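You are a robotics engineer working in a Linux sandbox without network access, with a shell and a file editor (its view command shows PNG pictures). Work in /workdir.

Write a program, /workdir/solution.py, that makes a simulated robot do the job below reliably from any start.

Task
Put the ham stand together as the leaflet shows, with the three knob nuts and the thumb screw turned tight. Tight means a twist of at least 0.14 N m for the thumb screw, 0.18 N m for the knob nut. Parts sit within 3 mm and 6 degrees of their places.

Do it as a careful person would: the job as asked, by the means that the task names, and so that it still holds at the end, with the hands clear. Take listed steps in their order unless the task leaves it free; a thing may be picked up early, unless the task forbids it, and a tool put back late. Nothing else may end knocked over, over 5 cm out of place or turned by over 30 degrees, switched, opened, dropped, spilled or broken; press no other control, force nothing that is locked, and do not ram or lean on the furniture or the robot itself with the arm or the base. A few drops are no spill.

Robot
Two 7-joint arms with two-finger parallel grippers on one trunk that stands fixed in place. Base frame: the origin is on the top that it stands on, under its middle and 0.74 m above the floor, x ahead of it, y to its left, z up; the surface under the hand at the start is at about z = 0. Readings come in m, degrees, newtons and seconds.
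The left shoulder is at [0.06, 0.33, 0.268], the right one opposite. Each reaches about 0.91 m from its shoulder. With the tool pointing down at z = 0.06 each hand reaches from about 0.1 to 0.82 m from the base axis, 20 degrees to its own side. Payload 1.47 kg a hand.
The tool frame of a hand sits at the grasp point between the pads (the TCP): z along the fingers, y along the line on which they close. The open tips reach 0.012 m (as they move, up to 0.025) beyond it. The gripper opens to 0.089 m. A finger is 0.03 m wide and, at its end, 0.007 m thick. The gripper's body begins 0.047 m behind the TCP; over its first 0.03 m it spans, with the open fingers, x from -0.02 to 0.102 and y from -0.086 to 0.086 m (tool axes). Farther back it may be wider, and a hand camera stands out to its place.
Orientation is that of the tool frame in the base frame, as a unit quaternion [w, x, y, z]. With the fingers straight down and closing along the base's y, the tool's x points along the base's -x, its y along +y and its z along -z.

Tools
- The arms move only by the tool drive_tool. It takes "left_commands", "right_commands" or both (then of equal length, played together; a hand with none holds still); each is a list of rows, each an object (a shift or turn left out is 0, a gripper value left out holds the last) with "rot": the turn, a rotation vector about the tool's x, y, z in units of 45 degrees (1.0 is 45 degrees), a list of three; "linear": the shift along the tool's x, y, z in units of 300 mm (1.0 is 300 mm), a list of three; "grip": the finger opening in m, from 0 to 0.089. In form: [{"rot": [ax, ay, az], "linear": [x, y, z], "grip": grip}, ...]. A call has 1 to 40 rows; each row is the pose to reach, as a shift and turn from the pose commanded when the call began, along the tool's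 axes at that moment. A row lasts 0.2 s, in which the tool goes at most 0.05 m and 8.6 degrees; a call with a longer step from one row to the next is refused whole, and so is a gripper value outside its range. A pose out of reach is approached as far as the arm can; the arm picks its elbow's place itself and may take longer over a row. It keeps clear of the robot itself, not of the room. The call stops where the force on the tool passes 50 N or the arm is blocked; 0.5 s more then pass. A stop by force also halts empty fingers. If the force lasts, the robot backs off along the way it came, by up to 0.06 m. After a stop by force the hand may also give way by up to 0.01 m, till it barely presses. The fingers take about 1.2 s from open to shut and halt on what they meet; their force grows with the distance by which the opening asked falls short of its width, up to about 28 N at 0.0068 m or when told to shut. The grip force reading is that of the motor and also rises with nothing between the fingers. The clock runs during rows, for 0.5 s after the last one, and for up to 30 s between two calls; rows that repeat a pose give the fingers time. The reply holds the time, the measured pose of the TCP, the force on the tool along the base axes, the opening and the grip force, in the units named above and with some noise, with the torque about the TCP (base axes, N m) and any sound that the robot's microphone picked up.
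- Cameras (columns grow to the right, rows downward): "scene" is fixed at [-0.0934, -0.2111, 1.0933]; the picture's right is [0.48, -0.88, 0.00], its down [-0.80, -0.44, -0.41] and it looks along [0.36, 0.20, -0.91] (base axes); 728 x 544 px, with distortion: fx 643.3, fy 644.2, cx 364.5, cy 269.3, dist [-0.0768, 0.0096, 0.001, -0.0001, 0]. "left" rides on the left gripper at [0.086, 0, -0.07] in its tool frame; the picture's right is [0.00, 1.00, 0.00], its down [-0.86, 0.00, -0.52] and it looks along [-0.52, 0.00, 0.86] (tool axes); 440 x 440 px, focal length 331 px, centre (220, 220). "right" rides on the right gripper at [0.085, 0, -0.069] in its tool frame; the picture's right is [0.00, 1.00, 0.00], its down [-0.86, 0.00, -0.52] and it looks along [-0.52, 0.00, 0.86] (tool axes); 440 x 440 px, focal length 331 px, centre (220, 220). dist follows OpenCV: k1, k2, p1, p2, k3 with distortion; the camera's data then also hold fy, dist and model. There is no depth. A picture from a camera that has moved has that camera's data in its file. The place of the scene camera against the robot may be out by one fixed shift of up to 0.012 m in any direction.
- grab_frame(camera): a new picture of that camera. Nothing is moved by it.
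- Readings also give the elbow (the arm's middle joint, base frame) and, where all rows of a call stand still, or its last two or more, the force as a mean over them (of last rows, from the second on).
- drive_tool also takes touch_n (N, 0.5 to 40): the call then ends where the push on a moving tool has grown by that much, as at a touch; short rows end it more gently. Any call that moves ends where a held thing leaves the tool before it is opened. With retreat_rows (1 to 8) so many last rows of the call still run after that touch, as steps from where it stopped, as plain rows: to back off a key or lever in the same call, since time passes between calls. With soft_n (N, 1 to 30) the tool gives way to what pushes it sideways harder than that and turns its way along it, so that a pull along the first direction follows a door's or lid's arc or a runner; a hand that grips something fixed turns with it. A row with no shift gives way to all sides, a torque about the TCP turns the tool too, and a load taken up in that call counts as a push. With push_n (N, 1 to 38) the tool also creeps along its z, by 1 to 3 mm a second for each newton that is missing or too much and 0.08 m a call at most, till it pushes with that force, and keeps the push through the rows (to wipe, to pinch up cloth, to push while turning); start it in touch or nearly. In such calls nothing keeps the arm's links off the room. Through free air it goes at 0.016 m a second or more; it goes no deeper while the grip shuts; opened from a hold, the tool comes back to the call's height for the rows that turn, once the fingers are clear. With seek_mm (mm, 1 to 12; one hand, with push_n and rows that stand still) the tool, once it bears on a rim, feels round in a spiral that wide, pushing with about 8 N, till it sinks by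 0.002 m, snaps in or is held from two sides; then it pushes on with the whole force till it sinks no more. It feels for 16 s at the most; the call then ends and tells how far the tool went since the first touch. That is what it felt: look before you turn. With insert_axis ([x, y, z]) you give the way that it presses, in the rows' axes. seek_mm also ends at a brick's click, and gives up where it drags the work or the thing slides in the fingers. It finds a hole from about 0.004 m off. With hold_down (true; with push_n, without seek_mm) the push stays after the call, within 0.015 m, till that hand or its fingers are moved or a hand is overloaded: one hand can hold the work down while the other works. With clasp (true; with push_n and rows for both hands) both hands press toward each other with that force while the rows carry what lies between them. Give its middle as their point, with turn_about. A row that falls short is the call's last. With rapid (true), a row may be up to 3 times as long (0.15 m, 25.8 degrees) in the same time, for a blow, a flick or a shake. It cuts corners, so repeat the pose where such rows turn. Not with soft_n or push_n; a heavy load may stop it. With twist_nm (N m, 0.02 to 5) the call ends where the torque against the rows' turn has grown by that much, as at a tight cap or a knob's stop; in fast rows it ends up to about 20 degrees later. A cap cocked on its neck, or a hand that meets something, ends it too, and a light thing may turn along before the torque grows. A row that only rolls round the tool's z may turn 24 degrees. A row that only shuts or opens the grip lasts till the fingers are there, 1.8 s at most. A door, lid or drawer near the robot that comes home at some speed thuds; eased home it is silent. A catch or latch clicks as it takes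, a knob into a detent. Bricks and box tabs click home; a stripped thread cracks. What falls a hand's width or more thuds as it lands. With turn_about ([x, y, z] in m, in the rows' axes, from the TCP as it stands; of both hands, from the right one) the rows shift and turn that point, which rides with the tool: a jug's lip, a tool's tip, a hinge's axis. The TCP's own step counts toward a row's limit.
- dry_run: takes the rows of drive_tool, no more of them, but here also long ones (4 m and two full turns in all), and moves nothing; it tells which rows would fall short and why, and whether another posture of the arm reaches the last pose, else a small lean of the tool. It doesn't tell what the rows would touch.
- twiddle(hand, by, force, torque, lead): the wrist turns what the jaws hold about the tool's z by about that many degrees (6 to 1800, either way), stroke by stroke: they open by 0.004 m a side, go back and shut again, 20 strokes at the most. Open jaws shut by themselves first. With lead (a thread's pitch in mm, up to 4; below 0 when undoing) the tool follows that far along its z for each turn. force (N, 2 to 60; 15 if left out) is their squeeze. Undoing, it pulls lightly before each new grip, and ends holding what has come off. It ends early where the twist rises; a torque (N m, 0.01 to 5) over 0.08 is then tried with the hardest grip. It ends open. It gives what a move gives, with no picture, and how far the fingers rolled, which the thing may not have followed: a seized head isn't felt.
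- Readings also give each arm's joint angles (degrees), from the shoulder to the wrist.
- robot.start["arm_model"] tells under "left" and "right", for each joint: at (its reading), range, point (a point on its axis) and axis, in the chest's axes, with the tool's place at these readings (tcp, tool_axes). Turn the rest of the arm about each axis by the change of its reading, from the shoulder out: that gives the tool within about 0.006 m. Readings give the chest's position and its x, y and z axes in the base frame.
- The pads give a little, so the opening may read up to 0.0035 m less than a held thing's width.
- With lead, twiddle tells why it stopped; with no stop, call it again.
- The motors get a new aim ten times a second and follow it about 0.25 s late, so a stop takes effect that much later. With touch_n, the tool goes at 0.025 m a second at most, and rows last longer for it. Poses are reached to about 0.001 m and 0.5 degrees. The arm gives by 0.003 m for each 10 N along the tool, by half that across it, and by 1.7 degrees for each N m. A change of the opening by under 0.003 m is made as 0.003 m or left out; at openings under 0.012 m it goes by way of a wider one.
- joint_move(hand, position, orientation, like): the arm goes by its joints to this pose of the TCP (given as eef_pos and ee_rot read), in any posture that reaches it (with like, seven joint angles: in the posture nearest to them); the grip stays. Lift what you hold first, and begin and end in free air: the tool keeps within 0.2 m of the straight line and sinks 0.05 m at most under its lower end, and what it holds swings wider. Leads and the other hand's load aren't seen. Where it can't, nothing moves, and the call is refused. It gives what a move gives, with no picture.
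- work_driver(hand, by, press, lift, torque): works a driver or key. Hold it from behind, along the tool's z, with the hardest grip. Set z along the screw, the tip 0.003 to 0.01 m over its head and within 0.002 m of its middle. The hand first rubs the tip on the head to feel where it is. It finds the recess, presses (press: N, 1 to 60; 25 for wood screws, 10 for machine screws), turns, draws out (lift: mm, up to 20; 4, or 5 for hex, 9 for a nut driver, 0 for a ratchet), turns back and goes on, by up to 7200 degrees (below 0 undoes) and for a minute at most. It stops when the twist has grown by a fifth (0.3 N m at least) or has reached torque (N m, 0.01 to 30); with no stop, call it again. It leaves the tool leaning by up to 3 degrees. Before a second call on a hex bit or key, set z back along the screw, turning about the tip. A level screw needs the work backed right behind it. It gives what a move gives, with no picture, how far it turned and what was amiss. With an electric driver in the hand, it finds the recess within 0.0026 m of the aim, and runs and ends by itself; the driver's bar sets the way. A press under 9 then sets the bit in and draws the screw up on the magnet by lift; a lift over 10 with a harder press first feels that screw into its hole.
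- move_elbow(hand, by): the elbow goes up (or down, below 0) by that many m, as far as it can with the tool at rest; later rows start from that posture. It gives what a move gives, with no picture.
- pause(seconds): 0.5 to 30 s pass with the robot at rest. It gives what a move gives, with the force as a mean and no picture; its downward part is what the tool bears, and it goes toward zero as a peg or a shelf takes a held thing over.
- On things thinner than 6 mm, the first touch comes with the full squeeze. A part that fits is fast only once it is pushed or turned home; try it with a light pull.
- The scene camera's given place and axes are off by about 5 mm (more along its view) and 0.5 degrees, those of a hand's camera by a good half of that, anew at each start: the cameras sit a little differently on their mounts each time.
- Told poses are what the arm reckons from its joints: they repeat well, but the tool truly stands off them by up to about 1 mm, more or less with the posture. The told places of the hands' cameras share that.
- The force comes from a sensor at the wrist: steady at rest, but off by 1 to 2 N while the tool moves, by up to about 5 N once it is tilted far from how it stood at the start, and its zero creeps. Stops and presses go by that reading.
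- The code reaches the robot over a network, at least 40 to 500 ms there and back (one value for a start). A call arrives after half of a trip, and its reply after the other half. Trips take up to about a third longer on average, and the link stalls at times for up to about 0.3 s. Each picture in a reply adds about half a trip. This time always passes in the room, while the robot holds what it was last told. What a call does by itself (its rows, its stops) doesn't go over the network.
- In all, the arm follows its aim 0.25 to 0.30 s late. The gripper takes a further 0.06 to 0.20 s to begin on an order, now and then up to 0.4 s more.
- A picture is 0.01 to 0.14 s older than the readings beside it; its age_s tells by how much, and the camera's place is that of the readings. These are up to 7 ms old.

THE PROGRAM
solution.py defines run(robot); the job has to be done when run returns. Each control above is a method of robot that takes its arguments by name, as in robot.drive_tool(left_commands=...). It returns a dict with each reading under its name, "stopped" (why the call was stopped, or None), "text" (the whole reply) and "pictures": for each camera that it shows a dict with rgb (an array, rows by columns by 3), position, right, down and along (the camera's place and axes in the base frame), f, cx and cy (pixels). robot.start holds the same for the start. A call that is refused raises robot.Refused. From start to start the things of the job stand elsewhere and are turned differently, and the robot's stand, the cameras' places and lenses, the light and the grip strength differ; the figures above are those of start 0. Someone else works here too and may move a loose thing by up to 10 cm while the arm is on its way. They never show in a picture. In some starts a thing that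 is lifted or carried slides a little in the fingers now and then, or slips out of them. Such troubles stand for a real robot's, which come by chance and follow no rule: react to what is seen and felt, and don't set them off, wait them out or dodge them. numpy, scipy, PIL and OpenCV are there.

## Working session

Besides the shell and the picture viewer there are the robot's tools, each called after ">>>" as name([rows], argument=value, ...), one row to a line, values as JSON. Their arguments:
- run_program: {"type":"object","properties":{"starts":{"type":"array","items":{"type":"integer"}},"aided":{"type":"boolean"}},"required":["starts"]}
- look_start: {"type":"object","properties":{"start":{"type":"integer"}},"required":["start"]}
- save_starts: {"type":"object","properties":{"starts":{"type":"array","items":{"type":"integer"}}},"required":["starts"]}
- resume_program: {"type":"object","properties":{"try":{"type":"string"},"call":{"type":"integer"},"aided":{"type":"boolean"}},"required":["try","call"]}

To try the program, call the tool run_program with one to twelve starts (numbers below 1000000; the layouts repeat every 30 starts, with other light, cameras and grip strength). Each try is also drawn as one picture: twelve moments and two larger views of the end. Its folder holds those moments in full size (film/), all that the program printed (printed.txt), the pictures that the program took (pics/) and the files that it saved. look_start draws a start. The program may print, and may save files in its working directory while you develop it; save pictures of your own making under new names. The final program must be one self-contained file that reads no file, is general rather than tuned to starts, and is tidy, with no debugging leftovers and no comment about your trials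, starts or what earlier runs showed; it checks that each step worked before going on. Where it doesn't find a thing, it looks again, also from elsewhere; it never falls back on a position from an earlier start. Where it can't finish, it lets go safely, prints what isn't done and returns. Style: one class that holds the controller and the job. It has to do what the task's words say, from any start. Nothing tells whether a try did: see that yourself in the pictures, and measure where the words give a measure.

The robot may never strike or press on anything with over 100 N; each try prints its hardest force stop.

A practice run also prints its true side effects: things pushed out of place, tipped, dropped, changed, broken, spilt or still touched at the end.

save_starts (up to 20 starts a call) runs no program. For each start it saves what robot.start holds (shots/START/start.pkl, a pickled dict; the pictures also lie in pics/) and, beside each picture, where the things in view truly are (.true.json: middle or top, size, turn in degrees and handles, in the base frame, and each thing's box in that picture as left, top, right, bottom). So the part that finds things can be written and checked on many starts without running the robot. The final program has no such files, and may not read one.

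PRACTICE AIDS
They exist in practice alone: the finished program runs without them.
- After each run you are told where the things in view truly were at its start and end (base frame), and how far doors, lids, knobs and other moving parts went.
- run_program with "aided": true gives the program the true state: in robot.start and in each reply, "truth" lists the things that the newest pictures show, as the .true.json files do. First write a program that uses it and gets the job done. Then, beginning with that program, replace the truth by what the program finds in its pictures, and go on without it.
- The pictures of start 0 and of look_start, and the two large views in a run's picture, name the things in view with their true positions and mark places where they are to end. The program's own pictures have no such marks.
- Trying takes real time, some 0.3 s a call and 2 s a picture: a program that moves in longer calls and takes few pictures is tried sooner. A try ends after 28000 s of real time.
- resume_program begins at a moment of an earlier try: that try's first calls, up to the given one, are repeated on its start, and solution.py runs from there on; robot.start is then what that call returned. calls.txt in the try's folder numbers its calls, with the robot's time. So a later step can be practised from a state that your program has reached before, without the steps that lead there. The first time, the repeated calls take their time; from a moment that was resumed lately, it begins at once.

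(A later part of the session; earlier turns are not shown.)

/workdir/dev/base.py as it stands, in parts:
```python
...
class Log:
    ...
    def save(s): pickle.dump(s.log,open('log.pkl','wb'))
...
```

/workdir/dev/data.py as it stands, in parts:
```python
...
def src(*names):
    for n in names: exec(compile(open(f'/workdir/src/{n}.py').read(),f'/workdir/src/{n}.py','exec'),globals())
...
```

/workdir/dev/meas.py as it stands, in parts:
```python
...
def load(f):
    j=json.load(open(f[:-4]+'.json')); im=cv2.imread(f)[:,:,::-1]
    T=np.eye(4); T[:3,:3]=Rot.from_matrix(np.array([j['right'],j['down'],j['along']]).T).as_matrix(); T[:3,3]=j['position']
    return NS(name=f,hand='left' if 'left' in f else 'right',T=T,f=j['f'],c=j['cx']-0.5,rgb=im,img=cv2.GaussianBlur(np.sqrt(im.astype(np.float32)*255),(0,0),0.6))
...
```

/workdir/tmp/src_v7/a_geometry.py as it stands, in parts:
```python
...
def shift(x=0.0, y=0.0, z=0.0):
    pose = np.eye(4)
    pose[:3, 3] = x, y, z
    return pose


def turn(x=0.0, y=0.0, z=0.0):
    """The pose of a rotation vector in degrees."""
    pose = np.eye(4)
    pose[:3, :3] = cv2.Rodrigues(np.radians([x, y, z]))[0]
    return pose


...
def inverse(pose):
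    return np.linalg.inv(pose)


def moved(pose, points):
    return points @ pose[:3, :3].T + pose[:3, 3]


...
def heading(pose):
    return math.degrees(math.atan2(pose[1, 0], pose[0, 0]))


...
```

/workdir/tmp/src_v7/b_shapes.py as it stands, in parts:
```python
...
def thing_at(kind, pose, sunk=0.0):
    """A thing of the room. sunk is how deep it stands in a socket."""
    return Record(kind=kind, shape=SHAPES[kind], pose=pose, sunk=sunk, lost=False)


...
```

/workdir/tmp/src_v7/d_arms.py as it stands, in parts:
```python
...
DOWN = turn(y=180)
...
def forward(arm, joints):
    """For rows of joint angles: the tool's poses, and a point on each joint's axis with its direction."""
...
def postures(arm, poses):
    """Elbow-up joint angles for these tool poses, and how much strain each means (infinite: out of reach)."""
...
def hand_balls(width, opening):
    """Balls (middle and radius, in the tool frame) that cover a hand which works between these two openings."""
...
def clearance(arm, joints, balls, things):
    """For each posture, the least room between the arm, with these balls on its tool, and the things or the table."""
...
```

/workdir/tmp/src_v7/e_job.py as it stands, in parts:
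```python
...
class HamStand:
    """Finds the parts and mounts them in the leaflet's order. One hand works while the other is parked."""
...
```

```bash
cd /workdir && for s in 198 207 209; do echo "#### $s"; grep -n -B2 -A3 "meet the other" runs/023_start$s/dbg.txt | cut -c1-330 | head -40; done
```

```text
#### 198
144-99 197s drive fingers<grasp r 1  [86.8, 185.2, 31.8] y35.7 F [0.37, 0.28, 0.05] T [-0.04, 0.04, 0.01] w 0.0304 26.0 j [29, 27, 117]  
145-100 198s drive move<pick r 5  [86.5, 185.7, 82.0] y35.7 F [0.0, 0.3, -0.3] T [-0.03, 0.01, 0.0] w 0.0304 25.4 j [23, 30, 116]  
146:101 202s drive travel<set_in r 13  [203.5, 230.1, 133.3] y7.2 F [-0.2, 0.2, -0.6] T [-0.01, -0.02, 0.01] w 0.0304 25.6 j [29, 27, 98]  {'right hand out of reach, approached as far as the arm can': 'row 12 (row 12: the arm would meet the other arm; short by 0.011 m and 0.0 degrees)'}
147:102 203s drive travel<set_in r 4  [203.3, 229.8, 133.3] y7.3 F [0.0, 0.3, -0.2] T [-0.03, 0.01, 0.01] w 0.0304 25.7 j [28, 27, 98]  {'right hand out of reach, approached as far as the arm can': 'row 1 (row 1: the arm would meet the other arm; short by 0.012 m and 0.0 degrees)'}
148-!! TROUBLE the right hand fell short of a pose: out of reach
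149-== STEP first knob nut after call 102
150-103 207s drive travel<set_in r 14  [157.2, 48.8, 319.8] y61.7 F [-0.1, 0.2, 0.2] T [-0.01, -0.01, 0.01] w 0.0304 25.7 j [-18, 20, 119]  
151-104 211s drive travel<set_in r 14  [157.6, 49.3, 319.9] y163.3 F [0.0, 0.0, -0.6] T [0.01, 0.0, 0.0] w 0.0304 25.0 j [-17, 8, 119]  
152:105 214s drive travel<set_in r 13  [204.7, 236.8, 127.5] y-157.6 F [0.1, 0.0, -0.6] T [0.01, 0.02, 0.01] w 0.0304 25.5 j [28, 3, 97]  {'right hand out of reach, approached as far as the arm can': 'row 12 (row 12: the arm would meet the other arm; short by 0.004 m and 0.0 degrees)'}
153-106 pic right
154-   fit 19 nut held 0.75/0.74 L560 [-0.5, -0.2, 0.0] 0.2d err [-0.3, 0.5, -0.7] yaw-1 tilt 0/0
155-   fit 20 board  0.77/0.75 L1099 [-0.4, -0.0, -0.3] 0.1d err [0.1, -0.2, -0.5] yaw0 tilt 0/0
--
170-   fit 24 nut  0.81/0.82 L360 [-1.4, -0.1, 0.1] 11.0d err [-0.5, 0.3, 0.2] yaw1 tilt 0/0
171-   misfit first knob nut [-0.1, -1.3, 7.9] -89.1 True
172:115 228s drive travel<screw_down r 8  [205.1, 233.6, 119.9] y-142.4 F [-0.1, 0.5, 0.1] T [-0.06, -0.02, 0.0] w 0.0423 0.0 j [28, 6, 98]  {'right hand out of reach, approached as far as the arm can': 'row 7 (row 7: the arm would meet the other arm; short by 0.009 m and 0.0 degrees)'}
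173-116 pic right
174-   fit 25 board  0.79/0.79 L1086 [0.2, -0.1, -0.6] 0.1d err [1.4, -0.1, -1.1] yaw0 tilt 0/0
175-117 230s drive move<screw_down r 3  [207.3, 238.3, 90.2] y-142.4 F [0.1, 0.3, -0.1] T [-0.04, 0.01, 0.01] w 0.0423 0.1 j [32, -14, 98]  
--
195-   TW True [-0.01, 0.23, 0.33, 0.37]
196-137 391s drive fingers<screw_down r 1  [206.4, 238.9, 62.5] y-152.5 F [0.43, 0.44, -0.23] T [-0.05, 0.05, 0.0] w 0.0427 0.2 j [35, -15, 99]  
197:138 392s drive move<screw_down r 4  [206.7, 237.7, 87.4] y-152.5 F [0.3, 0.3, 0.0] T [-0.04, 0.05, -0.01] w 0.0427 0.0 j [32, -15, 98]  {'right hand out of reach, approached as far as the arm can': 'row 2 (row 2: the arm would meet the other arm; short by 0.008 m and 0.0 degrees)'}
198-139 393s drive move<screw_down r 2  [206.6, 239.7, 62.6] y-152.5 F [0.3, 0.4, -0.2] T [-0.06, 0.05, 0.0] w 0.0427 0.1 j [35, -16, 98]  
199-!! TROUBLE the right hand fell short of a pose: out of reach
200-== STEP first knob nut after call 139
--
204-143 pic right
205-144 409s drive travel<vantage r 14  [231.0, 176.7, 289.9] y57.4 F [0.0, 0.4, -0.1] T [-0.06, 0.01, 0.0] w 0.0889 0.0 j [11, 12, 93]  
206:145 411s drive travel<vantage r 14  [201.7, 158.3, 292.2] y95.2 F [0.1, 0.5, 0.0] T [-0.06, 0.02, 0.01] w 0.0889 0.1 j [6, 16, 100]  {'right hand out of reach, approached as far as the arm can': 'row 6 (row 6: the arm would meet the other arm; short by 0.008 m and 9.0 degrees)'}
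207-146 413s drive travel<vantage r 4  [219.8, 169.2, 291.5] y72.8 F [0.4, 0.4, -0.3] T [-0.06, 0.07, -0.01] w 0.0889 0.0 j [9, 15, 96]  
208-!! TROUBLE the right hand fell short of a pose: out of reach
209-== STEP first knob nut after call 146
--
252-176 drive_tool REFUSED row 1 steps farther than a row can; nothing moved
253-== STEP first knob nut after call 176
254:177 473s drive travel<vantage r 11  [167.1, 147.6, 279.7] y130.6 F [-0.3, 0.4, 0.1] T [-0.06, -0.04, -0.01] w 0.0889 0.1 j [2, 6, 106]  {'right hand out of reach, approached as far as the arm can': 'row 1 (row 1: the arm would meet the other arm; short by 0.008 m and 8.0 degrees)'}
255-178 474s drive travel<vantage r 1  [167.1, 147.6, 279.7] y130.6 F [-0.2, 0.4, 0.0] T [-0.06, -0.04, 0.0] w 0.0889 0.1 j [2, 6, 106]  
256-!! TROUBLE the right hand fell short of a pose: out of reach
257-== STEP first knob nut after call 178
#### 207
159-113 257s drive fingers<grasp r 1  [429.0, -71.7, 31.1] y29.5 F [0.43, -0.45, 0.25] T [0.05, 0.05, 0.0] w 0.0312 27.5 j [17, 2, 133]  
160-114 259s drive move<pick r 5  [428.8, -71.9, 81.5] y29.5 F [0.4, -0.4, 0.0] T [0.08, 0.05, -0.01] w 0.0312 27.8 j [10, 3, 132]  
161:115 263s drive travel<set_in r 16  [178.9, 214.0, 137.4] y0.3 F [0.4, -0.7, -0.2] T [0.1, 0.05, -0.01] w 0.0312 27.7 j [23, 20, 104]  {'right hand out of reach, approached as far as the arm can': 'row 15 (row 15: the arm would meet the other arm; short by 0.018 m and 0.0 degrees)'}
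162-116 265s drive travel<set_in r 4  [203.7, 137.8, 201.1] y3.4 F [0.2, -0.8, -0.2] T [0.11, 0.05, -0.01] w 0.0312 27.6 j [6, 20, 115]  
163-!! TROUBLE the right hand fell short of a pose: out of reach
164-== STEP first knob nut after call 116
165-!! TROUBLE no grip fits the nut
166-== STEP first knob nut after call 116
167:117 267s drive travel<set_in r 4  [185.6, 216.9, 134.3] y0.6 F [0.3, -0.6, -0.1] T [0.09, 0.05, -0.01] w 0.0312 27.8 j [24, 20, 103]  {'right hand out of reach, approached as far as the arm can': 'row 3 (row 3: the arm would meet the other arm; short by 0.014 m and 0.0 degrees)'}
168:118 268s drive travel<set_in r 4  [186.1, 216.7, 134.2] y0.6 F [0.3, -0.3, 0.1] T [0.06, 0.05, 0.0] w 0.0312 27.8 j [24, 20, 103]  {'right hand out of reach, approached as far as the arm can': 'row 1 (row 1: the arm would meet the other arm; short by 0.014 m and 0.0 degrees)'}
169-!! TROUBLE the right hand fell short of a pose: out of reach
170-== STEP first knob nut after call 118
171-119 273s drive travel<set_in r 17  [169.1, 152.4, 200.1] y101.8 F [0.3, -0.3, 0.1] T [0.05, 0.05, 0.0] w 0.0312 27.4 j [7, 28, 114]  
172-120 275s joint travel<set_in r 0  [168.6, 152.5, 200.1] y101.6 F [0.3, -0.3, 0.0] T [0.05, 0.05, -0.01] w 0.0312 27.2 j [6, 10, 114]  
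173:121 279s drive travel<set_in r 16  [178.6, 212.3, 138.4] y-164.7 F [0.4, -0.3, -0.1] T [0.04, 0.06, -0.01] w 0.0312 27.6 j [22, 14, 104]  {'right hand out of reach, approached as far as the arm can': 'row 15 (row 15: the arm would meet the other arm; short by 0.021 m and 0.0 degrees)'}
174-122 280s drive travel<set_in r 4  [167.0, 152.4, 200.5] y-172.5 F [0.6, -0.6, -0.2] T [0.06, 0.08, 0.0] w 0.0312 27.5 j [6, 15, 114]  
175-!! TROUBLE the right hand fell short of a pose: out of reach
176-== STEP first knob nut after call 122
--
178-== STEP first knob nut after call 122
179-123 285s drive travel<set_in r 17  [156.1, 107.8, 282.4] y78.8 F [0.4, -0.2, 0.0] T [0.04, 0.06, 0.0] w 0.0312 27.5 j [-6, 18, 114]  
180:124 289s drive travel<set_in r 16  [179.9, 213.6, 137.2] y0.1 F [0.1, -0.1, -0.2] T [0.02, 0.02, 0.0] w 0.0312 27.8 j [23, 21, 104]  {'right hand out of reach, approached as far as the arm can': 'row 15 (row 15: the arm would meet the other arm; short by 0.018 m and 0.0 degrees)'}
181:125 290s drive travel<set_in r 4  [180.2, 213.7, 137.7] y0.1 F [0.2, -0.2, 0.2] T [0.03, 0.04, 0.0] w 0.0312 27.4 j [23, 21, 104]  {'right hand out of reach, approached as far as the arm can': 'row 1 (row 1: the arm would meet the other arm; short by 0.018 m and 0.0 degrees)'}
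182-!! TROUBLE the right hand fell short of a pose: out of reach
183-== STEP first knob nut after call 125
184-126 295s drive travel<set_in r 17  [166.1, 153.1, 199.6] y104.9 F [0.2, -0.2, 0.1] T [0.04, 0.03, -0.01] w 0.0312 27.4 j [7, 30, 114]  
185-127 297s joint travel<set_in r 0  [166.2, 153.1, 199.9] y105.3 F [0.1, -0.2, 0.0] T [0.04, 0.02, 0.0] w 0.0312 27.2 j [6, 4, 115]  
186:128 301s drive travel<set_in r 16  [179.2, 211.5, 138.6] y-164.9 F [0.2, -0.4, 0.1] T [0.06, 0.03, -0.01] w 0.0312 27.3 j [22, 7, 104]  {'right hand out of reach, approached as far as the arm can': 'row 15 (row 15: the arm would meet the other arm; short by 0.021 m and 0.0 degrees)'}
187-129 303s drive travel<set_in r 4  [166.5, 152.6, 200.3] y-171.9 F [0.1, -0.2, 0.1] T [0.04, 0.03, 0.0] w 0.0312 27.5 j [6, 8, 114]  
188-!! TROUBLE the right hand fell short of a pose: out of reach
189-== STEP first knob nut after call 129
#### 209
95-61 121s drive move<pick r 5  [421.1, 10.7, 82.0] y34.7 F [0.3, -0.5, -0.2] T [0.08, 0.04, 0.01] w 0.0312 19.8 j [17, 0, 122]  
96-62 125s drive travel<set_in r 17  [140.0, -127.0, 529.1] y5.4 F [0.0, -0.4, -0.2] T [0.06, 0.01, 0.0] w 0.0312 19.5 j [-35, 12, 94]  
97:63 129s drive travel<set_in r 16  [168.5, 205.7, 134.9] y-5.8 F [-0.3, -0.4, -0.2] T [0.07, -0.02, 0.0] w 0.0312 20.2 j [27, 45, 106]  {'right hand out of reach, approached as far as the arm can': 'row 15 (row 15: the arm would meet the other arm; short by 0.015 m and 0.0 degrees)'}
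98:64 130s drive travel<set_in r 4  [168.9, 206.0, 135.3] y-5.8 F [-0.4, -0.4, -0.3] T [0.06, -0.06, -0.01] w 0.0312 20.1 j [27, 45, 106]  {'right hand out of reach, approached as far as the arm can': 'row 1 (row 1: the arm would meet the other arm; short by 0.016 m and 0.0 degrees)'}
99-!! TROUBLE the right hand fell short of a pose: out of reach
100-== STEP first knob nut after call 64
101:65 134s drive travel<set_in r 18  [157.2, 146.8, 239.9] y84.5 F [-0.5, -0.1, -0.5] T [0.02, -0.06, -0.01] w 0.0312 19.9 j [5, 55, 112]  {'right hand out of reach, approached as far as the arm can': 'row 15 (row 15: the arm would meet the other arm; short by 0.0 m and 3.0 degrees)'}
102:66 135s drive travel<set_in r 4  [157.3, 146.8, 239.8] y84.6 F [-0.5, -0.2, -0.5] T [0.02, -0.07, 0.0] w 0.0312 20.3 j [5, 55, 112]  {'right hand out of reach, approached as far as the arm can': 'row 1 (row 1: the arm would meet the other arm; short by 0.0 m and 3.0 degrees)'}
103-!! TROUBLE the right hand fell short of a pose: out of reach
104-== STEP first knob nut after call 66
105-67 142s drive travel<put_down r 9  [430.2, 110.7, 81.1] y60.1 F [-0.4, -0.3, -0.2] T [0.03, -0.05, 0.0] w 0.0312 19.7 j [35, 33, 100]  
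--
124-81 163s drive move<pick r 5  [430.0, 109.8, 82.3] y30.1 F [0.0, -0.2, -0.2] T [0.02, 0.01, 0.0] w 0.0312 20.0 j [30, -2, 102]  
125-82 167s drive travel<set_in r 18  [151.3, -93.4, 545.2] y5.8 F [-0.3, -0.4, 0.1] T [0.06, -0.04, 0.01] w 0.0312 19.6 j [-26, 6, 86]  
126:83 171s drive travel<set_in r 17  [169.7, 206.2, 137.1] y-5.6 F [0.1, -0.2, -0.8] T [0.02, 0.03, 0.01] w 0.0312 20.2 j [22, 27, 106]  {'right hand out of reach, approached as far as the arm can': 'row 16 (row 16: the arm would meet the other arm; short by 0.016 m and 0.0 degrees)'}
127:84 172s drive travel<set_in r 4  [170.2, 206.5, 137.3] y-5.6 F [0.0, -0.1, -0.5] T [0.02, 0.01, 0.02] w 0.0312 20.0 j [22, 27, 106]  {'right hand out of reach, approached as far as the arm can': 'row 1 (row 1: the arm would meet the other arm; short by 0.017 m and 0.0 degrees)'}
128-!! TROUBLE the right hand fell short of a pose: out of reach
129-== STEP first knob nut after call 84
130:85 176s drive travel<set_in r 18  [158.0, 147.4, 239.4] y83.7 F [-0.2, -0.3, -0.4] T [0.05, -0.02, 0.01] w 0.0312 20.5 j [3, 33, 112]  {'right hand out of reach, approached as far as the arm can': 'row 15 (row 15: the arm would meet the other arm; short by 0.0 m and 4.0 degrees)'}
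131-86 178s drive travel<set_in r 4  [156.9, 147.7, 239.8] y56.5 F [-0.2, -0.2, -0.1] T [0.03, -0.01, 0.0] w 0.0312 20.4 j [4, 32, 111]  
132-!! TROUBLE the right hand fell short of a pose: out of reach
133-== STEP first knob nut after call 86
--
152-100 206s drive move<pick r 5  [430.6, 110.5, 82.1] y-30.7 F [0.0, -0.2, -0.3] T [0.02, 0.01, 0.0] w 0.0312 20.3 j [30, 4, 102]  
153-101 211s drive travel<set_in r 18  [151.9, -93.0, 546.4] y-13.7 F [-0.1, -0.3, -0.5] T [0.04, -0.01, 0.0] w 0.0312 19.8 j [-26, 9, 86]  
154:102 215s drive travel<set_in r 17  [169.9, 205.6, 132.2] y-6.3 F [-0.3, -0.1, -0.6] T [0.01, -0.05, -0.01] w 0.0312 19.8 j [22, 23, 107]  {'right hand out of reach, approached as far as the arm can': 'row 16 (row 16: the arm would meet the other arm; short by 0.013 m and 0.0 degrees)'}
155:103 216s drive travel<set_in r 4  [170.2, 205.8, 132.5] y-6.3 F [-0.4, 0.0, -0.6] T [0.0, -0.05, 0.0] w 0.0312 19.4 j [22, 23, 106]  {'right hand out of reach, approached as far as the arm can': 'row 1 (row 1: the arm would meet the other arm; short by 0.014 m and 0.0 degrees)'}
156-!! TROUBLE the right hand fell short of a pose: out of reach
157-== STEP first knob nut after call 103
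158:104 220s drive travel<set_in r 18  [157.5, 145.8, 240.2] y85.2 F [0.1, -0.3, -0.8] T [0.04, 0.02, 0.01] w 0.0312 20.1 j [3, 28, 112]  {'right hand out of reach, approached as far as the arm can': 'row 16 (row 16: the arm would meet the other arm; short by 0.0 m and 10.0 degrees)'}
159-105 222s drive travel<set_in r 4  [157.7, 144.7, 239.9] y64.1 F [0.2, -0.4, 0.1] T [0.06, 0.03, 0.0] w 0.0312 20.3 j [3, 28, 112]  
160-!! TROUBLE the right hand fell short of a pose: out of reach
161-!!!! FAILED first knob nut
```

```bash
cd /workdir && grep -c "meet the other" runs/*/dbg.txt | grep -v ":0"; grep -h -o "the arm would meet [a-z' ]*" runs/*/dbg.txt | sort | uniq -c; sed -n 160,170p src/b_shapes.py; grep -n "aside\|limb\|def park" -A1 tmp/src_v6/e_job.py | head -40;  grep -n "limb" -A3 tmp/src_v6/b_shapes.py
```

```text
runs/013_start17/dbg.txt:7
runs/013_start2/dbg.txt:5
runs/013_start6/dbg.txt:6
runs/014_start60/dbg.txt:7
runs/014_start61/dbg.txt:9
runs/014_start68/dbg.txt:14
runs/014_start84/dbg.txt:1
runs/017_start0/dbg.txt:22
runs/023_start198/dbg.txt:7
runs/023_start207/dbg.txt:7
runs/023_start209/dbg.txt:10
     73 the arm would meet the other arm
     22 the arm would meet the other arm 
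      3 the arm would meet the robot's body
     19 the arm would meet the robot's body 
    "nut": shape("black", [knob(7.4, 19, 29.7), prism(circle(17), 0, 7.4, plain=False)], holes([(8.8, 0, 0)], 0, 19),
                 [(0, 0, -1), (0, 0, 1), (0, 1, 0)], turns=6, trim="brass"),
    "screw": shape("red", [knob(26, 38, 31.5), prism(circle(16), 19, 26, plain=False)] + pin(8, 19, plain=False),
                   rests=[(0, 0, -1), (0, 1, -0.5), (0, 1, 0), (0, 0, 1)], turns=6),
    "pole": shape("black", [prism(circle(96), 0, 85), prism(oblong(175, 60, -23), 85, 120),
                            prism(circle(40, -15), 120, 900, circle(40, -230))], spacing=50),
    "mount": shape("grey", [prism(circle(132), 0, 15), prism(circle(100), 15, 150), prism(circle(125), 150, 330),
                            prism(oblong(50, 60, -65), 15, 60)], spacing=50),
    "limb": shape("grey", [prism(circle(290) * (0.45, 1), 195, 345), prism(circle(160), 300, 520, circle(190)),
                           prism(oblong(540, 200, 160), 500, 900)], spacing=50),
}
49:        self.aside = {hand: shift(*arm.shoulder[:2]) @ turn(z=140 * np.sign(arm.shoulder[1])) for hand, arm in self.arms.items()}
50-        self.fixtures, self.loose, self.mounted, self.done = [], [], {}, set()
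--
61:    def parked(self, hand):
62-        """The other arm, as it stands while this hand works."""
63:        return [thing_at("limb", pose) for other, pose in self.aside.items() if other != hand]
64-
--
180:    def park(self):
181:        self.travel(self.aside[self.hand] @ shift(0.55, 0, 0.35) @ turn(z=180) @ DOWN)
182-
168:    "limb": shape("grey", [prism(circle(290) * (0.45, 1), 195, 345), prism(circle(160), 300, 620, circle(170, 130)),
169-                           prism(oblong(500, 160, 370), 470, 680)], spacing=50),
170-}
171-
```

```bash
cd /workdir && sed -n 1,60p dev/fake.py && cat dev/cov.sh && sed -n 1,60p dev/cov.py && cat dev/build.sh
```

```text
# offline planning test: kinematic robot, perfect sight
exec(open('/workdir/dev/data.py').read()); src('a_geometry','b_shapes','c_vision','d_arms','e_job')
def layout(n):
    for d in SURVEYS:
        if int(d.split('start')[1])%30==n: return survey(d)[2]
    T={}
    for c in('scene','left','right'):
        j=json.load(open(f'/workdir/shots/{n}/pics/000_{c}.true.json')); j=j if isinstance(j,list) else j['things']
        for t in j: T[(t['name'],tuple(t['centre']))]=t
    return list(T.values())
class Kin:
    Refused=KeyError
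    def __init__(s,st): s.start=dict(st)
    def put(s,h,P):
        f=s.f; x,y,z,w=Rotation.from_matrix(P[:3,:3]).as_quat(); f.state[h+'_eef_pos']=P[:3,3]; f.state[h+'_ee_rot']=[w,x,y,z]; f.state[h+'_joint angles']=postures(f.arms[h],P[None])[0][0]
    def joint_move(s,**k): s.put(k['hand'],quatpose(k['position'],k['orientation'])); s.f.t+=4; return s.f.state
    def move_elbow(s,**k): return s.f.state
    def pause(s,**k): return s.f.state
    def drive_tool(s,**k):
        f=s.f; h=f.hand; f.state['stopped']=None; f.t+=.8
        base=f.tool(); last=base; rows=k[h+'_commands']; assert 1<=len(rows)<=40; Ps=[]
        for r in rows:
            P=base@shift(*np.array(r['linear'])*.3)@turn(*np.array(r['rot'])*45); d,a=apart(last,P); rv=rotation_vector(inverse(last)@P)
            assert d<=.05 and (a<=8.6 or (a<=24 and np.hypot(*rv[:2])<1)),(d,a); last=P; f.t+=.2; Ps.append(P)
            if 'grip' in r: f.state[h+'_width']=r['grip']+(0.011 if r['grip']>0 else .002)*(r['grip']<f.state[h+'_width']-.005 and len(rows)==1); f.t+=.7*(d<1e-6 and a<1e-3)
        if 'twist_nm' in k and f.nst>3: f.state['stopped']='twist'
        f.nst+='twist_nm' in k
        if 'touch_n' in k and f.held and k['touch_n']==2.5: last=shift(z=.006)@last
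        q,st=postures(f.arms[h],np.array(Ps)); err=np.abs(forward(f.arms[h],q)[0]-np.array(Ps)).max()
        if err>.001: f.ev.append(f'!IK{err*1000:.0f}')
        s.put(h,last); return f.state
class Fake(HamStand):
    def __init__(s,n):
        st=pickle.load(open(f'/workdir/shots/{n}/start.pkl','rb')); r=Kin(st); r.f=s; super().__init__(r); s.n=n; s.t=0; s.ev=[]; s.nst=0
        s.j=[i for i,d in enumerate(SURVEYS) if int(d.split('start')[1])%30==n][0]
    def look(s): return Record(told=s.tool())
    def tighten(s,*a): super().tighten(*a); return True
    def straighten(s,b): return True
    def take_stock(s,views):
        K,_=pickle.load(open(f'/workdir/tmp/known{s.j}.pkl','rb')); s.outline=np.array([[-.1,-.9],[.75,-.9],[.75,.9],[-.1,.9]]); n=0
        for k,P in K[3:]:
            t=thing_at(k,P); n+=k=="nut"; t.pose=shift(*P[:3,3])@turn(z=heading(P)) if k in RACK else settled(t,[],1)
            if k in RACK: t.pose[2,3]=RACK[k][2,3]; t.sunk=.03
            if k=='board': s.mounted['board']=t
            elif k in('leaflet','tray','rack'): s.fixtures.append(t)
            elif k!='nut' or n<4: s.loose.append(t)
        return True
    def sighted(s,t,*a,**k): return t.pose
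    def sight_held(s,v): pass
    def find(s,t): s.ev.append('FIND'+t.kind); t.lost=False
    def drag(s,p):
        st=s.way_out(p); s.ev.append('DRAG'+p.kind); super().drag(p); p.pose=shift(*st)@p.pose
        if p.kind=='block' and abs(p.pose[2,2])<.5 and abs(unit(st)@p.pose[:3,2])>.6: p.pose=shift(*floor_at(moved(p.pose,p.shape.middle),s.things(p)))@turn(z=heading(p.pose))
    def sight_seat(s,*a): pass
    def check(s,*a): return True
    def grasp(s,part,plan):
        s.ev.append(f"{part.kind[:3]}:{plan.hand[0]}{lean(part.pose@plan.grip.pose):.0f}"+(f"w{plan.grip.width*1000:.0f}" if part.kind in('dish','cradle') else '')); super().grasp(part,plan)
        if part.kind=='board': s.ev[-1]+='(%.0f,%.0f)'%tuple(apart(part.pose,plan.pose)*np.array([1000,1]))
    def set_in(s,step,way):
        s.ev[-1]+=f">{lean(s.seats(step).poses[way]@s.held.grip.pose):.0f}"; super().set_in(step,way); s.note(s.held,s.seats(step).poses[way]); s.held.grip.pose=inverse(s.held.pose)@s.tool()
#!/bin/bash
cd /workdir; export OMP_NUM_THREADS=1 OPENBLAS_NUM_THREADS=1; timeout 570 python3 dev/cov.py "list($1)[::2]" > tmp/c0.txt 2>&1 & timeout 570 python3 dev/cov.py "list($1)[1::2]" > tmp/c1.txt 2>&1; wait; cat tmp/c0.txt tmp/c1.txt | wc -l;  cat tmp/c0.txt tmp/c1.txt | grep -E "${2:-BAD|DRAG|x[a-z]|table.*table|IK}" | sed 's/xno grip fits the [a-z]*/ng/' | sort -k4,5 | cut -c1-190
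# recovery planning on random landing poses
exec(open('/workdir/dev/fake.py').read().split("if __name__")[0])
import copy,io,traceback
LAY=[n for n in range(30) if n not in (9,17,19,21)]
def ready(n):
    f=Fake(n); f.get_ready(STEPS[0]); return f
def case(seed):
    rng=np.random.default_rng(seed); n=int(rng.choice(LAY)); k=int(rng.choice([0,1,3,4,5,5,6,7,8,9,9]))
    f=ready(n)
    for st in STEPS[:k]: f.enlist(st,f.parts(st.kind)[0],0); f.done.add(st.name)
    st=STEPS[k]; p=f.parts(st.kind)[0]; home=p.pose[:3,3].copy(); seat=f.seat(st)[:3,3]; sh=p.shape
    for _ in range(500):
        u=rng.uniform(0,1.1); xy=(home+u*(seat-home))[:2]+rng.normal(size=2)*.04; r=int(rng.integers(len(sh.rests)))
        if seed>=1000:
            a=min(f.arms.values(),key=lambda a:math.dist(a.shoulder[:2],home[:2])); b=rng.uniform(-100,100); xy=a.shoulder[:2]+rng.uniform(.09,.24)*np.array([math.cos(math.radians(b)),math.sin(math.radians(b))])
        P=shift(*floor_at(np.r_[xy,0],f.things(p)))@turn(z=rng.uniform(0,360))@sh.rests[r]@sh.twins[rng.integers(len(sh.twins))]
        pts=moved(P,sh.edges[:,:3])+(0,0,.0005)
        if all(depth_outside(t.shape.planes,moved(inverse(t.pose),pts)).min()>0 and depth_outside(sh.planes,moved(inverse(P)@t.pose,t.shape.edges[:,:3] if len(t.shape.edges) else t.shape.corners)).min()>-.0006 for t in f.things(p)): break
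    p.pose=P; p.sunk=0; f.ev=[]; f.t=0
    return f,st,p,f'{seed} L{n} {st.kind}{k} rest{r} {np.round(moved(P,sh.middle)*1000).astype(int).tolist()}'
if __name__=='__main__':
    for seed in eval(sys.argv[1]):
        t=time.time()
        with contextlib.redirect_stdout(io.StringIO()) as o:
            f,st,p,tag=case(seed)
            try: ok=f.mount(st)
            except Exception: ok=traceback.format_exc()[-300:]
        msgs=[l.split(': ')[-1] for l in o.getvalue().splitlines()]
        print('OK ' if ok is True else f'BAD {ok}',tag,f'cpu{time.time()-t:.0f}',' '.join(f.ev),[f'{len(list(g))}x{m}' for m,g in itertools.groupby(msgs)] or '',flush=True)
#!/bin/bash
cd /workdir
python3 - "$@" <<'P'
import sys
t='\n\n'.join(open(f'/workdir/src/{n}.py').read().strip('\n')+'\n' for n in('a_geometry','b_shapes','c_vision','d_arms','e_job'))
for extra in sys.argv[1:]: t+=open(f'/workdir/dev/{extra}.py').read()
open('/workdir/solution.py','w').write(t); compile(t,'solution.py','exec'); print(len(t.splitlines()),'lines')
P
```

```bash
cd /workdir && sed -n 1,160p src/b_shapes.py
```

```text
# ----------------------------------------------------------------------------------------- shapes

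def oblong(width, length, x=0.0, y=0.0):
    return np.array([[-1, -1], [1, -1], [1, 1], [-1, 1]]) * (width / 2, length / 2) + (x, y)


def circle(diameter, x=0.0, y=0.0, sides=12, lobe=0.0):
    angle = np.arange(sides) * 2 * np.pi / sides
    radius = diameter / 2 - lobe * np.cos(6 * angle)
    return np.c_[x + radius * np.cos(angle), y + radius * np.sin(angle)]


def level(outline, z):
    return np.c_[outline, np.full(len(outline), z)] * MM


def lofted(layers, place=EYE, seen=True, plain=True):
    """A convex solid through level outlines, each with its height.

    seen tells whether its edges show as modelled, plain whether it has the thing's main colour.
    """
    rings = np.array([moved(place, level(outline, z)) for outline, z in layers])
    ahead, up = np.roll(rings, -1, 1), np.broadcast_to(place[:3, 2], rings[:1].shape)
    sides = unit(np.cross((ahead - rings)[:-1], np.diff(rings, axis=0)))
    around = np.concatenate([-up, sides, up])
    edges = [*zip(*(one.reshape(-1, 3) for one in (rings, ahead, around[:-1], around[1:]))),
             *zip(*(one.reshape(-1, 3) for one in (rings[:-1], rings[1:], np.roll(sides, 1, 1), sides)))]
    outlines = [*np.stack([rings[:-1], ahead[:-1], ahead[1:], rings[1:]], 2).reshape(-1, 4, 3), rings[0], rings[-1]]
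    normals = [*sides.reshape(-1, 3), -up[0, 0], up[0, 0]]
    return Record(corners=np.vstack(rings), edges=edges if seen else [],
                  planes=np.array([[*normal, -normal @ outline[0]] for outline, normal in zip(outlines, normals)]),
                  faces=[(outline, normal, plain) for outline, normal in zip(outlines, normals)])


def prism(outline, low, high, top=None, place=EYE, seen=True, plain=True):
    return lofted([(outline, low), (outline if top is None else top, high)], place, seen, plain)


def mark(outline, z, facing=1):
    """The edges of a figure on a level face, such as the mouth of a hole."""
    points, normal = level(outline, z), np.array([0.0, 0.0, facing])
    return [(points[k - 1], points[k], normal, normal) for k in range(len(points))]


def holes(places, low, high):
    rims = [circle(diameter, x, y) for diameter, x, y in places]
    return [edge for rim in rims for edge in mark(rim, high) + mark(rim, low, -1)]


def depth_outside(planes, points):
    """How far each point lies outside each convex solid (below 0: inside)."""
    flat = planes.reshape(-1, 4)
    return (points @ flat[:, :3].T + flat[:, 3]).reshape(len(points), *planes.shape[:2]).max(2)


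def shape(colour, solids, marks=(), rests=((0, 0, -1),), turns=1, over=False, spacing=5.0, trim=None):
    """A thing made of convex solids, with a main colour and maybe another for its trim.

    rests are the directions that can point down when it lies loose; turns is how often it looks
    alike in one turn about its z, over whether it is the same upside down. Its edges are kept as
    samples: point, direction, the normals of the two faces, the length stood for, and whether the
    edge shows only as a contour.
    """
    most = max(len(solid.planes) for solid in solids)
    planes = np.array([np.resize(solid.planes, (most, 4)) for solid in solids])
    samples = []
    for start, end, one, other in [edge for solid in solids for edge in solid.edges] + list(marks):
        length = np.linalg.norm(end - start)
        count = max(1, round(length / (spacing * MM)))
        for along in (np.arange(count) + 0.5) / count:
            samples.append(np.r_[start + along * (end - start), unit(end - start), one, other,
                                 length / count, one is not other and one @ other > 0.8])
    samples = np.array(samples)
    for own, other in ((samples[:, 6:9], samples[:, 9:12]), (samples[:, 9:12], samples[:, 6:9])):
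        inward = unit((own * other).sum(1, keepdims=True) * own - other)
        probes = samples[:, :3] + 0.2 * MM * own + 0.4 * MM * inward
        samples[depth_outside(planes, probes).min(1) < 0, 12] = 0
    samples = samples[samples[:, 12] > 0]
    corners = np.vstack([solid.corners for solid in solids])
    middle = (corners.min(0) + corners.max(0)) / 2
    hull = ConvexHull(corners).equations
    lying = []
    for down in rests:
        face = hull[np.argmax(hull[:, :3] @ unit(np.array(down, float)))]
        across = unit(np.eye(3)[np.argmin(np.abs(face[:2]) + (0, 1e-3))])
        across = unit(across - face[:3] * (across @ face[:3]))
        pose = inverse(frame([across, np.cross(-face[:3], across), -face[:3]], middle))
        lying.append(shift(z=-moved(pose, corners)[:, 2].min()) @ pose)
    twins = [swung(turn(z=-360 * k / turns), middle, 0, flip) for flip in (0, 180)[:1 + over] for k in range(turns)]
    rings, normals, plain = zip(*[face for solid in solids for face in solid.faces])
    return Record(colour=colour, trim=trim, solids=[solid.corners for solid in solids], planes=planes, edges=samples,
                  corners=corners, middle=middle, radius=np.linalg.norm(corners - middle, axis=1).max(),
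                  rings=np.vstack(rings), ends=np.cumsum([0] + [len(ring) for ring in rings]),
                  centres=np.array([ring.mean(0) for ring in rings]), normals=np.array(normals),
                  plain=np.array(plain), rests=lying, turns=turns, twins=twins)


def pin(diameter, length, plain=True):
    """A round pin whose lower end is tapered."""
    return [prism(circle(diameter - 2.5), 0, 2, circle(diameter), seen=False, plain=plain),
            prism(circle(diameter), 2, length, plain=plain)]


ACROSS = frame([(0, 1, 0), (0, 0, 1), (1, 0, 0)], (0, 0, 0))  # outlines in y and z, drawn out along x


def hoop_shape():
    outer, inner = circle(78.2, 0, 69.5, 24), circle(70.0, 0, 69.5, 24)
    ring = [prism(np.array([outer[k - 1], outer[k], inner[k], inner[k - 1]]), -11, 11, place=ACROSS)
            for k in range(24)]
    return shape("black", ring + [prism(oblong(22, 26), 104.5, 114), prism(oblong(22, 26), 26, 34.5),
                                  prism(oblong(14, 14), 0, 26)],
                 mark(circle(8.2), 114), [(1, 0, 0)], turns=2)


def cradle_shape():
    wing = np.array([[14.6, 26], [49.6, 58], [46.9, 61], [13.1, 30]])
    base = np.array([[-14.6, 26], [14.6, 26], [13.1, 30], [-13.1, 30]])
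    sheet = [prism(part, -22, 22, place=ACROSS) for part in (wing, base, wing[::-1] * (-1, 1))]
    return shape("mirror", sheet + [prism(circle(24), 19, 26)] + pin(12, 19),
                 rests=[(0, 0, -1), (0, 1, -0.8), (1, 0, 0), (0, 0, 1)], turns=2)


def dish_shape():
    outer, inner = oblong(55.6, 109.6), oblong(51, 105)
    walls = [prism(np.array([outer[k - 1], outer[k], inner[k], inner[k - 1]]), 2, 24) for k in range(4)]
    return shape("mirror", walls + [prism(outer, 0, 2)], rests=[(0, 0, -1), (0, 0, 1), (0, 1, 0)], turns=2, spacing=7)


def knob(low, high, across, lobe=1.14, inset=2.64, bevel=1.6):
    """A six-lobed head with a bevelled top; only its round core hides what lies behind it."""
    side = circle(across, sides=36, lobe=lobe)
    head = lofted([(side, low), (side, high - bevel), (side * (1 - inset / across), high)])
    head.planes = prism(circle(across - inset - 2 * lobe), low, high).planes
    return head


STUDS = ((-135, -60), (-135, 60), (40, 0))
LEAN = shift(y=-0.095) @ turn(x=-30)
SHAPES = {
    "board": shape("wood", [prism(oblong(380, 170), 0, 26)]
                   + [prism(circle(8, x, y, 6), 26, top, seen=False)
                      for (x, y), top in zip(STUDS + ((80, 0),), (43, 43, 58, 39))],
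                   mark(oblong(58.3, 112.3, -45), 26), spacing=8),
    "leaflet": shape("grey", [prism(oblong(420, 4), 0, 303, place=LEAN),
                               prism(oblong(420, 190), 0, 1, seen=False)], spacing=15),
    "rack": shape("orange", [prism(oblong(170, 60), 0, 32)], turns=2, spacing=8),
    "tray": shape("orange", [prism(oblong(200, 60), 0, 24)], mark(circle(14, 35), 24) + mark(circle(10, -70), 24),
                  spacing=8),
    "column": shape("black", [prism(oblong(50, 156), 0, 5), prism(oblong(30, 30), 5, 85)],
                    holes([(8.8, 0, -60), (8.8, 0, 60)], 0, 5) + mark(oblong(23, 23), 85) + mark(oblong(30.2, 30.2), 5),
                    [(0, 0, -1), (1, 0, 0.13), (0, 1, 0.8)], turns=2),
    "block": shape("brown", [prism(oblong(150, 50), 0, 20)], holes([(9, -50, 0), (9, -10, 0), (13, 45, 0)], 0, 20),
                   [(0, 0, -1), (0, 1, 0)], over=True),
    "cradle": cradle_shape(),
    "arm": shape("mirror", [prism(oblong(22, 22), 0, 125)], mark(oblong(15, 15), 125) + mark(oblong(15, 15), 0, -1),
                 [(0, 0, -1), (1, 0, 0)], turns=4, over=True, spacing=4),
    "hoop": hoop_shape(),
    "dish": dish_shape(),
    "nut": shape("black", [knob(7.4, 19, 29.7), prism(circle(17), 0, 7.4, plain=False)], holes([(8.8, 0, 0)], 0, 19),
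```

```bash
cd /workdir && cat > dev/lm.py <<'E'
exec(open('/workdir/dev/data.py').read()); src('a_geometry','b_shapes','c_vision','d_arms','e_job')
import re
class R: pass
for run,bear in (('023_start198',100),('023_start207',100),('023_start209',100)):
    n=int(run.split('start')[1])%30
    r=R(); r.start=pickle.load(open(f'/workdir/shots/{n}/start.pkl','rb')); j=HamStand(r)
    print(run,j.arms['left'].shoulder,j.arms['right'].shoulder)
    for l in open(f'/workdir/runs/{run}/dbg.txt'):
        if 'meet the other' in l:
            m=re.search(r' ([lr]) \d+ .*?\[([-\d., ]+)\] y(-?[\d.]+).* w ([\d.]+).* j \[(.*?)\]',l)
            p=np.array(eval(m[2]))/1000; y=float(m[3]); w=float(m[4])
            P=shift(*p)@turn(z=y+180)@DOWN
            assert abs((heading(P)-y+180)%360-180)<1
            arm=j.arms['right']; q=postures(arm,P[None])[0]
            out=[]
            for b in (100,120,140):
                limb=thing_at('limb',shift(*j.arms['left'].shoulder[:2])@turn(z=b))
                out.append(clearance(arm,q,hand_balls(w,w),[limb])[0])
            print(np.round(p*1000),y,m[5],np.round(q[0,1:4]),np.round(np.array(out)*1000,1))
j.hand='left'
for b in (100,140):
    P=shift(*j.arms['left'].shoulder[:2])@turn(z=b)@shift(0.31,0,0.55)@turn(z=180)@DOWN
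    q=postures(j.arms['left'],P[None])[0]; print(q.round(0)); pts=forward(j.arms['left'],q)[1][0]
    print(np.round(moved(inverse(shift(*j.arms['left'].shoulder[:2])@turn(z=b)),pts)*1000))
E
OMP_NUM_THREADS=1 python3 dev/lm.py
```

```text
023_start198 [0.06   0.33   0.2679] [ 0.06   -0.33    0.2679]
[204. 230. 133.] 7.2 29, 27, 98 [26.  0. 98.] [18.6 37.2 37.3]
[203. 230. 133.] 7.3 28, 27, 98 [26.  0. 98.] [18.7 37.2 37.3]
[205. 237. 128.] -157.6 28, 3, 97 [28.  0. 97.] [10.6 30.1 36. ]
[205. 234. 120.] -142.4 28, 6, 98 [28.  0. 98.] [13.6 28.2 38.2]
[207. 238.  87.] -152.5 32, -15, 98 [31.  0. 98.] [20.3 33.1 40. ]
[202. 158. 292.] 95.2 6, 16, 100 [ 6.  0. 99.] [31.7 40.  40. ]
[167. 148. 280.] 130.6 2, 6, 106 [  2.   0. 106.] [19.6 18.6 16.9]
023_start207 [0.0601 0.33   0.2679] [ 0.0601 -0.33    0.2679]
[179. 214. 137.] 0.3 23, 20, 104 [ 22.   0. 104.] [20.6 30.8 28. ]
[186. 217. 134.] 0.6 24, 20, 103 [ 23.   0. 103.] [21.8 33.7 29.6]
[186. 217. 134.] 0.6 24, 20, 103 [ 23.   0. 103.] [22.3 34.2 30.1]
[179. 212. 138.] -164.7 22, 14, 104 [ 21.   0. 104.] [16.7 31.7 29.1]
[180. 214. 137.] 0.1 23, 21, 104 [ 22.   0. 104.] [21.6 31.8 28.9]
[180. 214. 138.] 0.1 23, 21, 104 [ 22.   0. 104.] [21.6 31.9 28.9]
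[179. 212. 139.] -164.9 22, 7, 104 [ 21.   0. 104.] [17.7 32.7 30.1]
023_start209 [0.0601 0.3299 0.268 ] [ 0.0601 -0.3301  0.268 ]
[168. 206. 135.] -5.8 27, 45, 106 [ 20.   0. 107.] [24.6 29.4 28.9]
[169. 206. 135.] -5.8 27, 45, 106 [ 20.   0. 107.] [24.6 29.5 28.8]
[157. 147. 240.] 84.5 5, 55, 112 [  3.   0. 112.] [33.  39.8 30.1]
[157. 147. 240.] 84.6 5, 55, 112 [  3.   0. 112.] [32.9 39.8 30.2]
[170. 206. 137.] -5.6 22, 27, 106 [ 20.   0. 106.] [24.7 29.8 29. ]
[170. 206. 137.] -5.6 22, 27, 106 [ 20.   0. 106.] [24.8 29.9 29. ]
[158. 147. 239.] 83.7 3, 33, 112 [  3.   0. 112.] [33.7 40.  30.3]
[170. 206. 132.] -6.3 22, 23, 107 [ 20.   0. 107.] [25.7 30.7 29.9]
[170. 206. 132.] -6.3 22, 23, 106 [ 20.   0. 107.] [25.7 30.7 29.9]
[158. 146. 240.] 85.2 3, 28, 112 [  3.   0. 112.] [33.2 39.9 30.9]
[[-100.  -16.    0.   77.    0.  119.    0.]]
[[ -0.  -0. 268.]
 [  0.   0. 268.]
 [-80.  -0. 550.]
 [-29.   0. 564.]
 [234.  -0. 797.]
 [234.  -0. 797.]
 [310.  -0. 700.]]
[[-140.  -16.    0.   77.    0.  119.    0.]]
[[ -0.   0. 268.]
 [ -0.   0. 268.]
 [-80.  -0. 550.]
 [-29.   0. 564.]
 [234.  -0. 797.]
 [234.  -0. 797.]
 [310.  -0. 700.]]
```

```bash
cd /workdir && cat > dev/lm2.py <<'E'
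import re,glob,numpy as np
for d in sorted(glob.glob('/workdir/runs/0[12]*')):
    try: L=open(d+'/dbg.txt').read().splitlines()
    except: continue
    best=(9,None); meets=[]
    for l in L:
        m=re.search(r' ([lr]) \d+ .*?\[([-\d., ]+)\] y(-?[\d.]+)',l)
        if not m: continue
        p=np.array(eval(m[2]))/1000; sh=np.array([.06,.33 if m[1]=='r' else -.33]); dd=np.linalg.norm(p[:2]-sh)
        b=np.degrees(np.arctan2(*(p[:2]-sh)[::-1]))
        if 'meet the other' in l: meets.append((round(dd*1000),round(b),round(p[2]*1000),round(float(m[3]))))
        elif dd<best[0] and p[2]>.1: best=(dd,b,p[2],m[3],m[1])
    if best[0]<.23 or meets: print(d[14:],int(d.split('start')[1])%30,round(best[0]*1000),round(best[1]),round(best[2]*1000),best[3:],sorted(set(meets))[:6])
E
python3 dev/lm2.py
```

```text
013_start17 17 221 -44 328 ('107.0', 'r') [(178, -48, 327, 128), (197, 66, 289, -85), (198, 67, 288, -84), (199, 66, 286, -84), (235, -58, 274, 124), (244, -56, 252, 133)]
013_start19 19 189 36 112 ('-9.3', 'l') []
013_start2 2 215 -40 155 ('-13.0', 'r') [(204, -49, 289, 141), (222, -64, 290, 115), (229, -83, 302, -159)]
013_start6 6 144 10 124 ('14.3', 'r') [(179, -50, 321, 124), (227, -39, 252, 160)]
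014_start60 0 186 -17 251 ('2.5', 'r') [(159, 46, 139, 17), (185, -16, 248, 5), (185, -16, 249, 4), (186, -17, 250, 2), (186, -17, 251, 2)]
014_start61 1 182 7 128 ('-45.0', 'l') [(183, 8, 131, -45), (187, 8, 133, -7), (189, 12, 184, -44), (189, 12, 185, -44), (190, 12, 161, -44), (190, 12, 166, -44)]
014_start63 3 189 45 115 ('-23.8', 'l') []
014_start64 4 199 -28 114 ('37.8', 'r') []
014_start68 8 202 -12 244 ('100.0', 'r') [(176, 58, 230, -2), (176, 58, 230, 178), (176, 58, 231, 178), (176, 58, 231, 179), (176, 58, 232, -1), (200, 39, 204, 2)]
014_start84 24 197 0 132 ('-29.0', 'r') [(223, -12, 272, 60)]
018_start101 11 155 -47 113 ('30.0', 'r') []
018_start108 18 194 99 101 ('-149.7', 'l') []
018_start115 25 207 -57 311 ('91.8', 'r') []
018_start119 29 159 -45 130 ('9.1', 'r') []
018_start90 0 146 42 114 ('16.3', 'l') []
018_start91 1 160 75 398 ('9.0', 'l') []
018_start92 2 162 51 131 ('-63.2', 'l') []
018_start94 4 193 -64 117 ('-15.7', 'r') []
018_start95 5 153 4 123 ('31.4', 'r') []
018_start96 6 203 -90 101 ('60.5', 'r') []
018_start97 7 141 -34 113 ('-11.6', 'r') []
018_start98 8 152 48 114 ('-1.7', 'l') []
020_start125 5 155 -14 161 ('17.8', 'r') []
020_start126 6 149 -21 125 ('29.9', 'r') []
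020_start129 9 160 -9 129 ('14.8', 'r') []
020_start130 10 195 71 114 ('-90.8', 'l') []
020_start134 14 193 -2 205 ('89.8', 'r') []
020_start137 17 172 33 319 ('-160.0', 'l') []
020_start138 18 146 -80 110 ('-9.2', 'r') []
020_start139 19 190 36 111 ('-7.6', 'l') []
020_start141 21 173 -31 312 ('120.2', 'r') []
020_start144 24 170 -20 180 ('100.1', 'r') []
020_start145 25 148 -24 124 ('-5.6', 'r') []
020_start147 27 143 -31 125 ('15.2', 'r') []
022_start150 0 149 41 114 ('16.2', 'l') []
022_start151 1 168 23 209 ('139.9', 'l') []
022_start152 2 206 73 116 ('35.4', 'l') []
022_start154 4 134 -27 103 ('-66.8', 'r') []
022_start155 5 153 -7 148 ('-11.9', 'r') []
022_start157 7 156 -14 180 ('-160.0', 'r') []
022_start158 8 151 49 114 ('-1.9', 'l') []
022_start160 10 163 -19 181 ('100.2', 'r') []
022_start161 11 137 -75 103 ('-67.4', 'r') []
022_start162 12 169 -15 124 ('-0.3', 'r') []
022_start174 24 169 -19 181 ('100.2', 'r') []
023_start187 7 180 -26 113 ('17.4', 'r') []
023_start193 13 185 -20 112 ('37.6', 'r') []
023_start195 15 180 -26 112 ('30.1', 'r') []
023_start196 16 218 64 116 ('-0.5', 'l') []
023_start198 18 148 -80 112 ('36.7', 'r') [(172, -33, 128, -158), (173, -32, 87, -152), (174, -34, 120, -142), (175, -35, 133, 7), (212, -60, 280, 131), (223, -50, 292, 95)]
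023_start200 20 190 -10 112 ('27.3', 'r') []
023_start202 22 202 79 101 ('-179.9', 'l') []
023_start203 23 128 -83 130 ('-11.1', 'r') []
023_start206 26 139 28 102 ('6.9', 'l') []
023_start207 27 123 83 100 ('135.9', 'l') [(166, -44, 137, 0), (167, -45, 138, -165), (167, -44, 137, 0), (167, -44, 138, 0), (168, -45, 139, -165), (169, -42, 134, 1)]
023_start209 29 129 112 101 ('126.1', 'l') [(165, -49, 135, -6), (165, -48, 137, -6), (166, -49, 132, -6), (166, -48, 132, -6), (166, -48, 137, -6), (207, -62, 239, 84)]
```

```bash
cd /workdir && ls runs | grep -E "start(28|58|88|118|148|178|208)$"; grep -n "park" runs/022_start178/dbg.txt | head -8 | cut -c1-300; ls shots/28/pics
```

```text
009_start28
012_start58
022_start178
023_start208
2:2 7s drive travel<park r 12  [40.2, -791.3, 427.7] y-92.4 F [0.3, 0.0, 0.2] T [0.02, 0.05, -0.01] w 0.0888 0.0 j [-12, -26, 99]  
3:3 8s joint travel<park r 0  [39.8, -791.2, 426.6] y-92.4 F [0.0, -0.1, 0.1] T [0.01, 0.0, 0.0] w 0.0888 0.0 j [-10, -2, 99]  
4:4 10s drive travel<park r 12  [-81.4, -799.0, 408.0] y-106.9 F [0.0, 0.1, 0.1] T [-0.02, 0.0, 0.0] w 0.0888 0.0 j [-3, -11, 93] stopped in row 5 (right hand): the arm was blocked {'the right forearm leant on something, up to 25 N': '', 'stops so far': 1}
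5:5 11s drive travel<park r 4  [39.9, -790.7, 427.4] y-92.3 F [0.1, 0.1, -0.2] T [-0.01, 0.0, 0.0] w 0.0888 0.0 j [-11, -5, 99]  {'the right forearm leant on something, up to 5 N': '', 'stops so far': 1}
000_left.json
000_left.png
000_left.true.json
000_right.json
000_right.png
000_right.true.json
000_scene.json
000_scene.png
000_scene.true.json
```

```bash
cd /workdir && ls runs/023_start208 runs/023_start208/film; ls runs/022_start178/film; python3 -c "
from PIL import Image
import glob
fs=sorted(glob.glob('runs/023_start208/film/*'))
ims=[Image.open(f).convert('RGB') for f in (fs[0],fs[3])]+[Image.open('shots/28/pics/000_scene.png').convert('RGB')]
print([i.size for i in ims])
W=sum(i.width for i in ims); H=max(i.height for i in ims); o=Image.new('RGB',(W,H)); x=0
for i in ims: o.paste(i,(x,0)); x+=i.width
o.save('tmp/p28.png')"
```

```text
runs/023_start208:
calls.txt
dbg.txt
film
film.png
fits.pkl
pics
printed.txt
solution.py

runs/023_start208/film:
00_0s.png
01_35s.png
02_68s.png
03_111s.png
04_171s.png
05_224s.png
06_317s.png
07_392s.png
08_540s.png
09_755s.png
10_848s.png
11_968s.png
00_0s.png
01_0s.png
02_0s.png
03_7s.png
04_7s.png
05_7s.png
06_7s.png
07_7s.png
08_7s.png
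09_11s.png
10_11s.png
11_11s.png
[(640, 400), (640, 400), (728, 544)]
```

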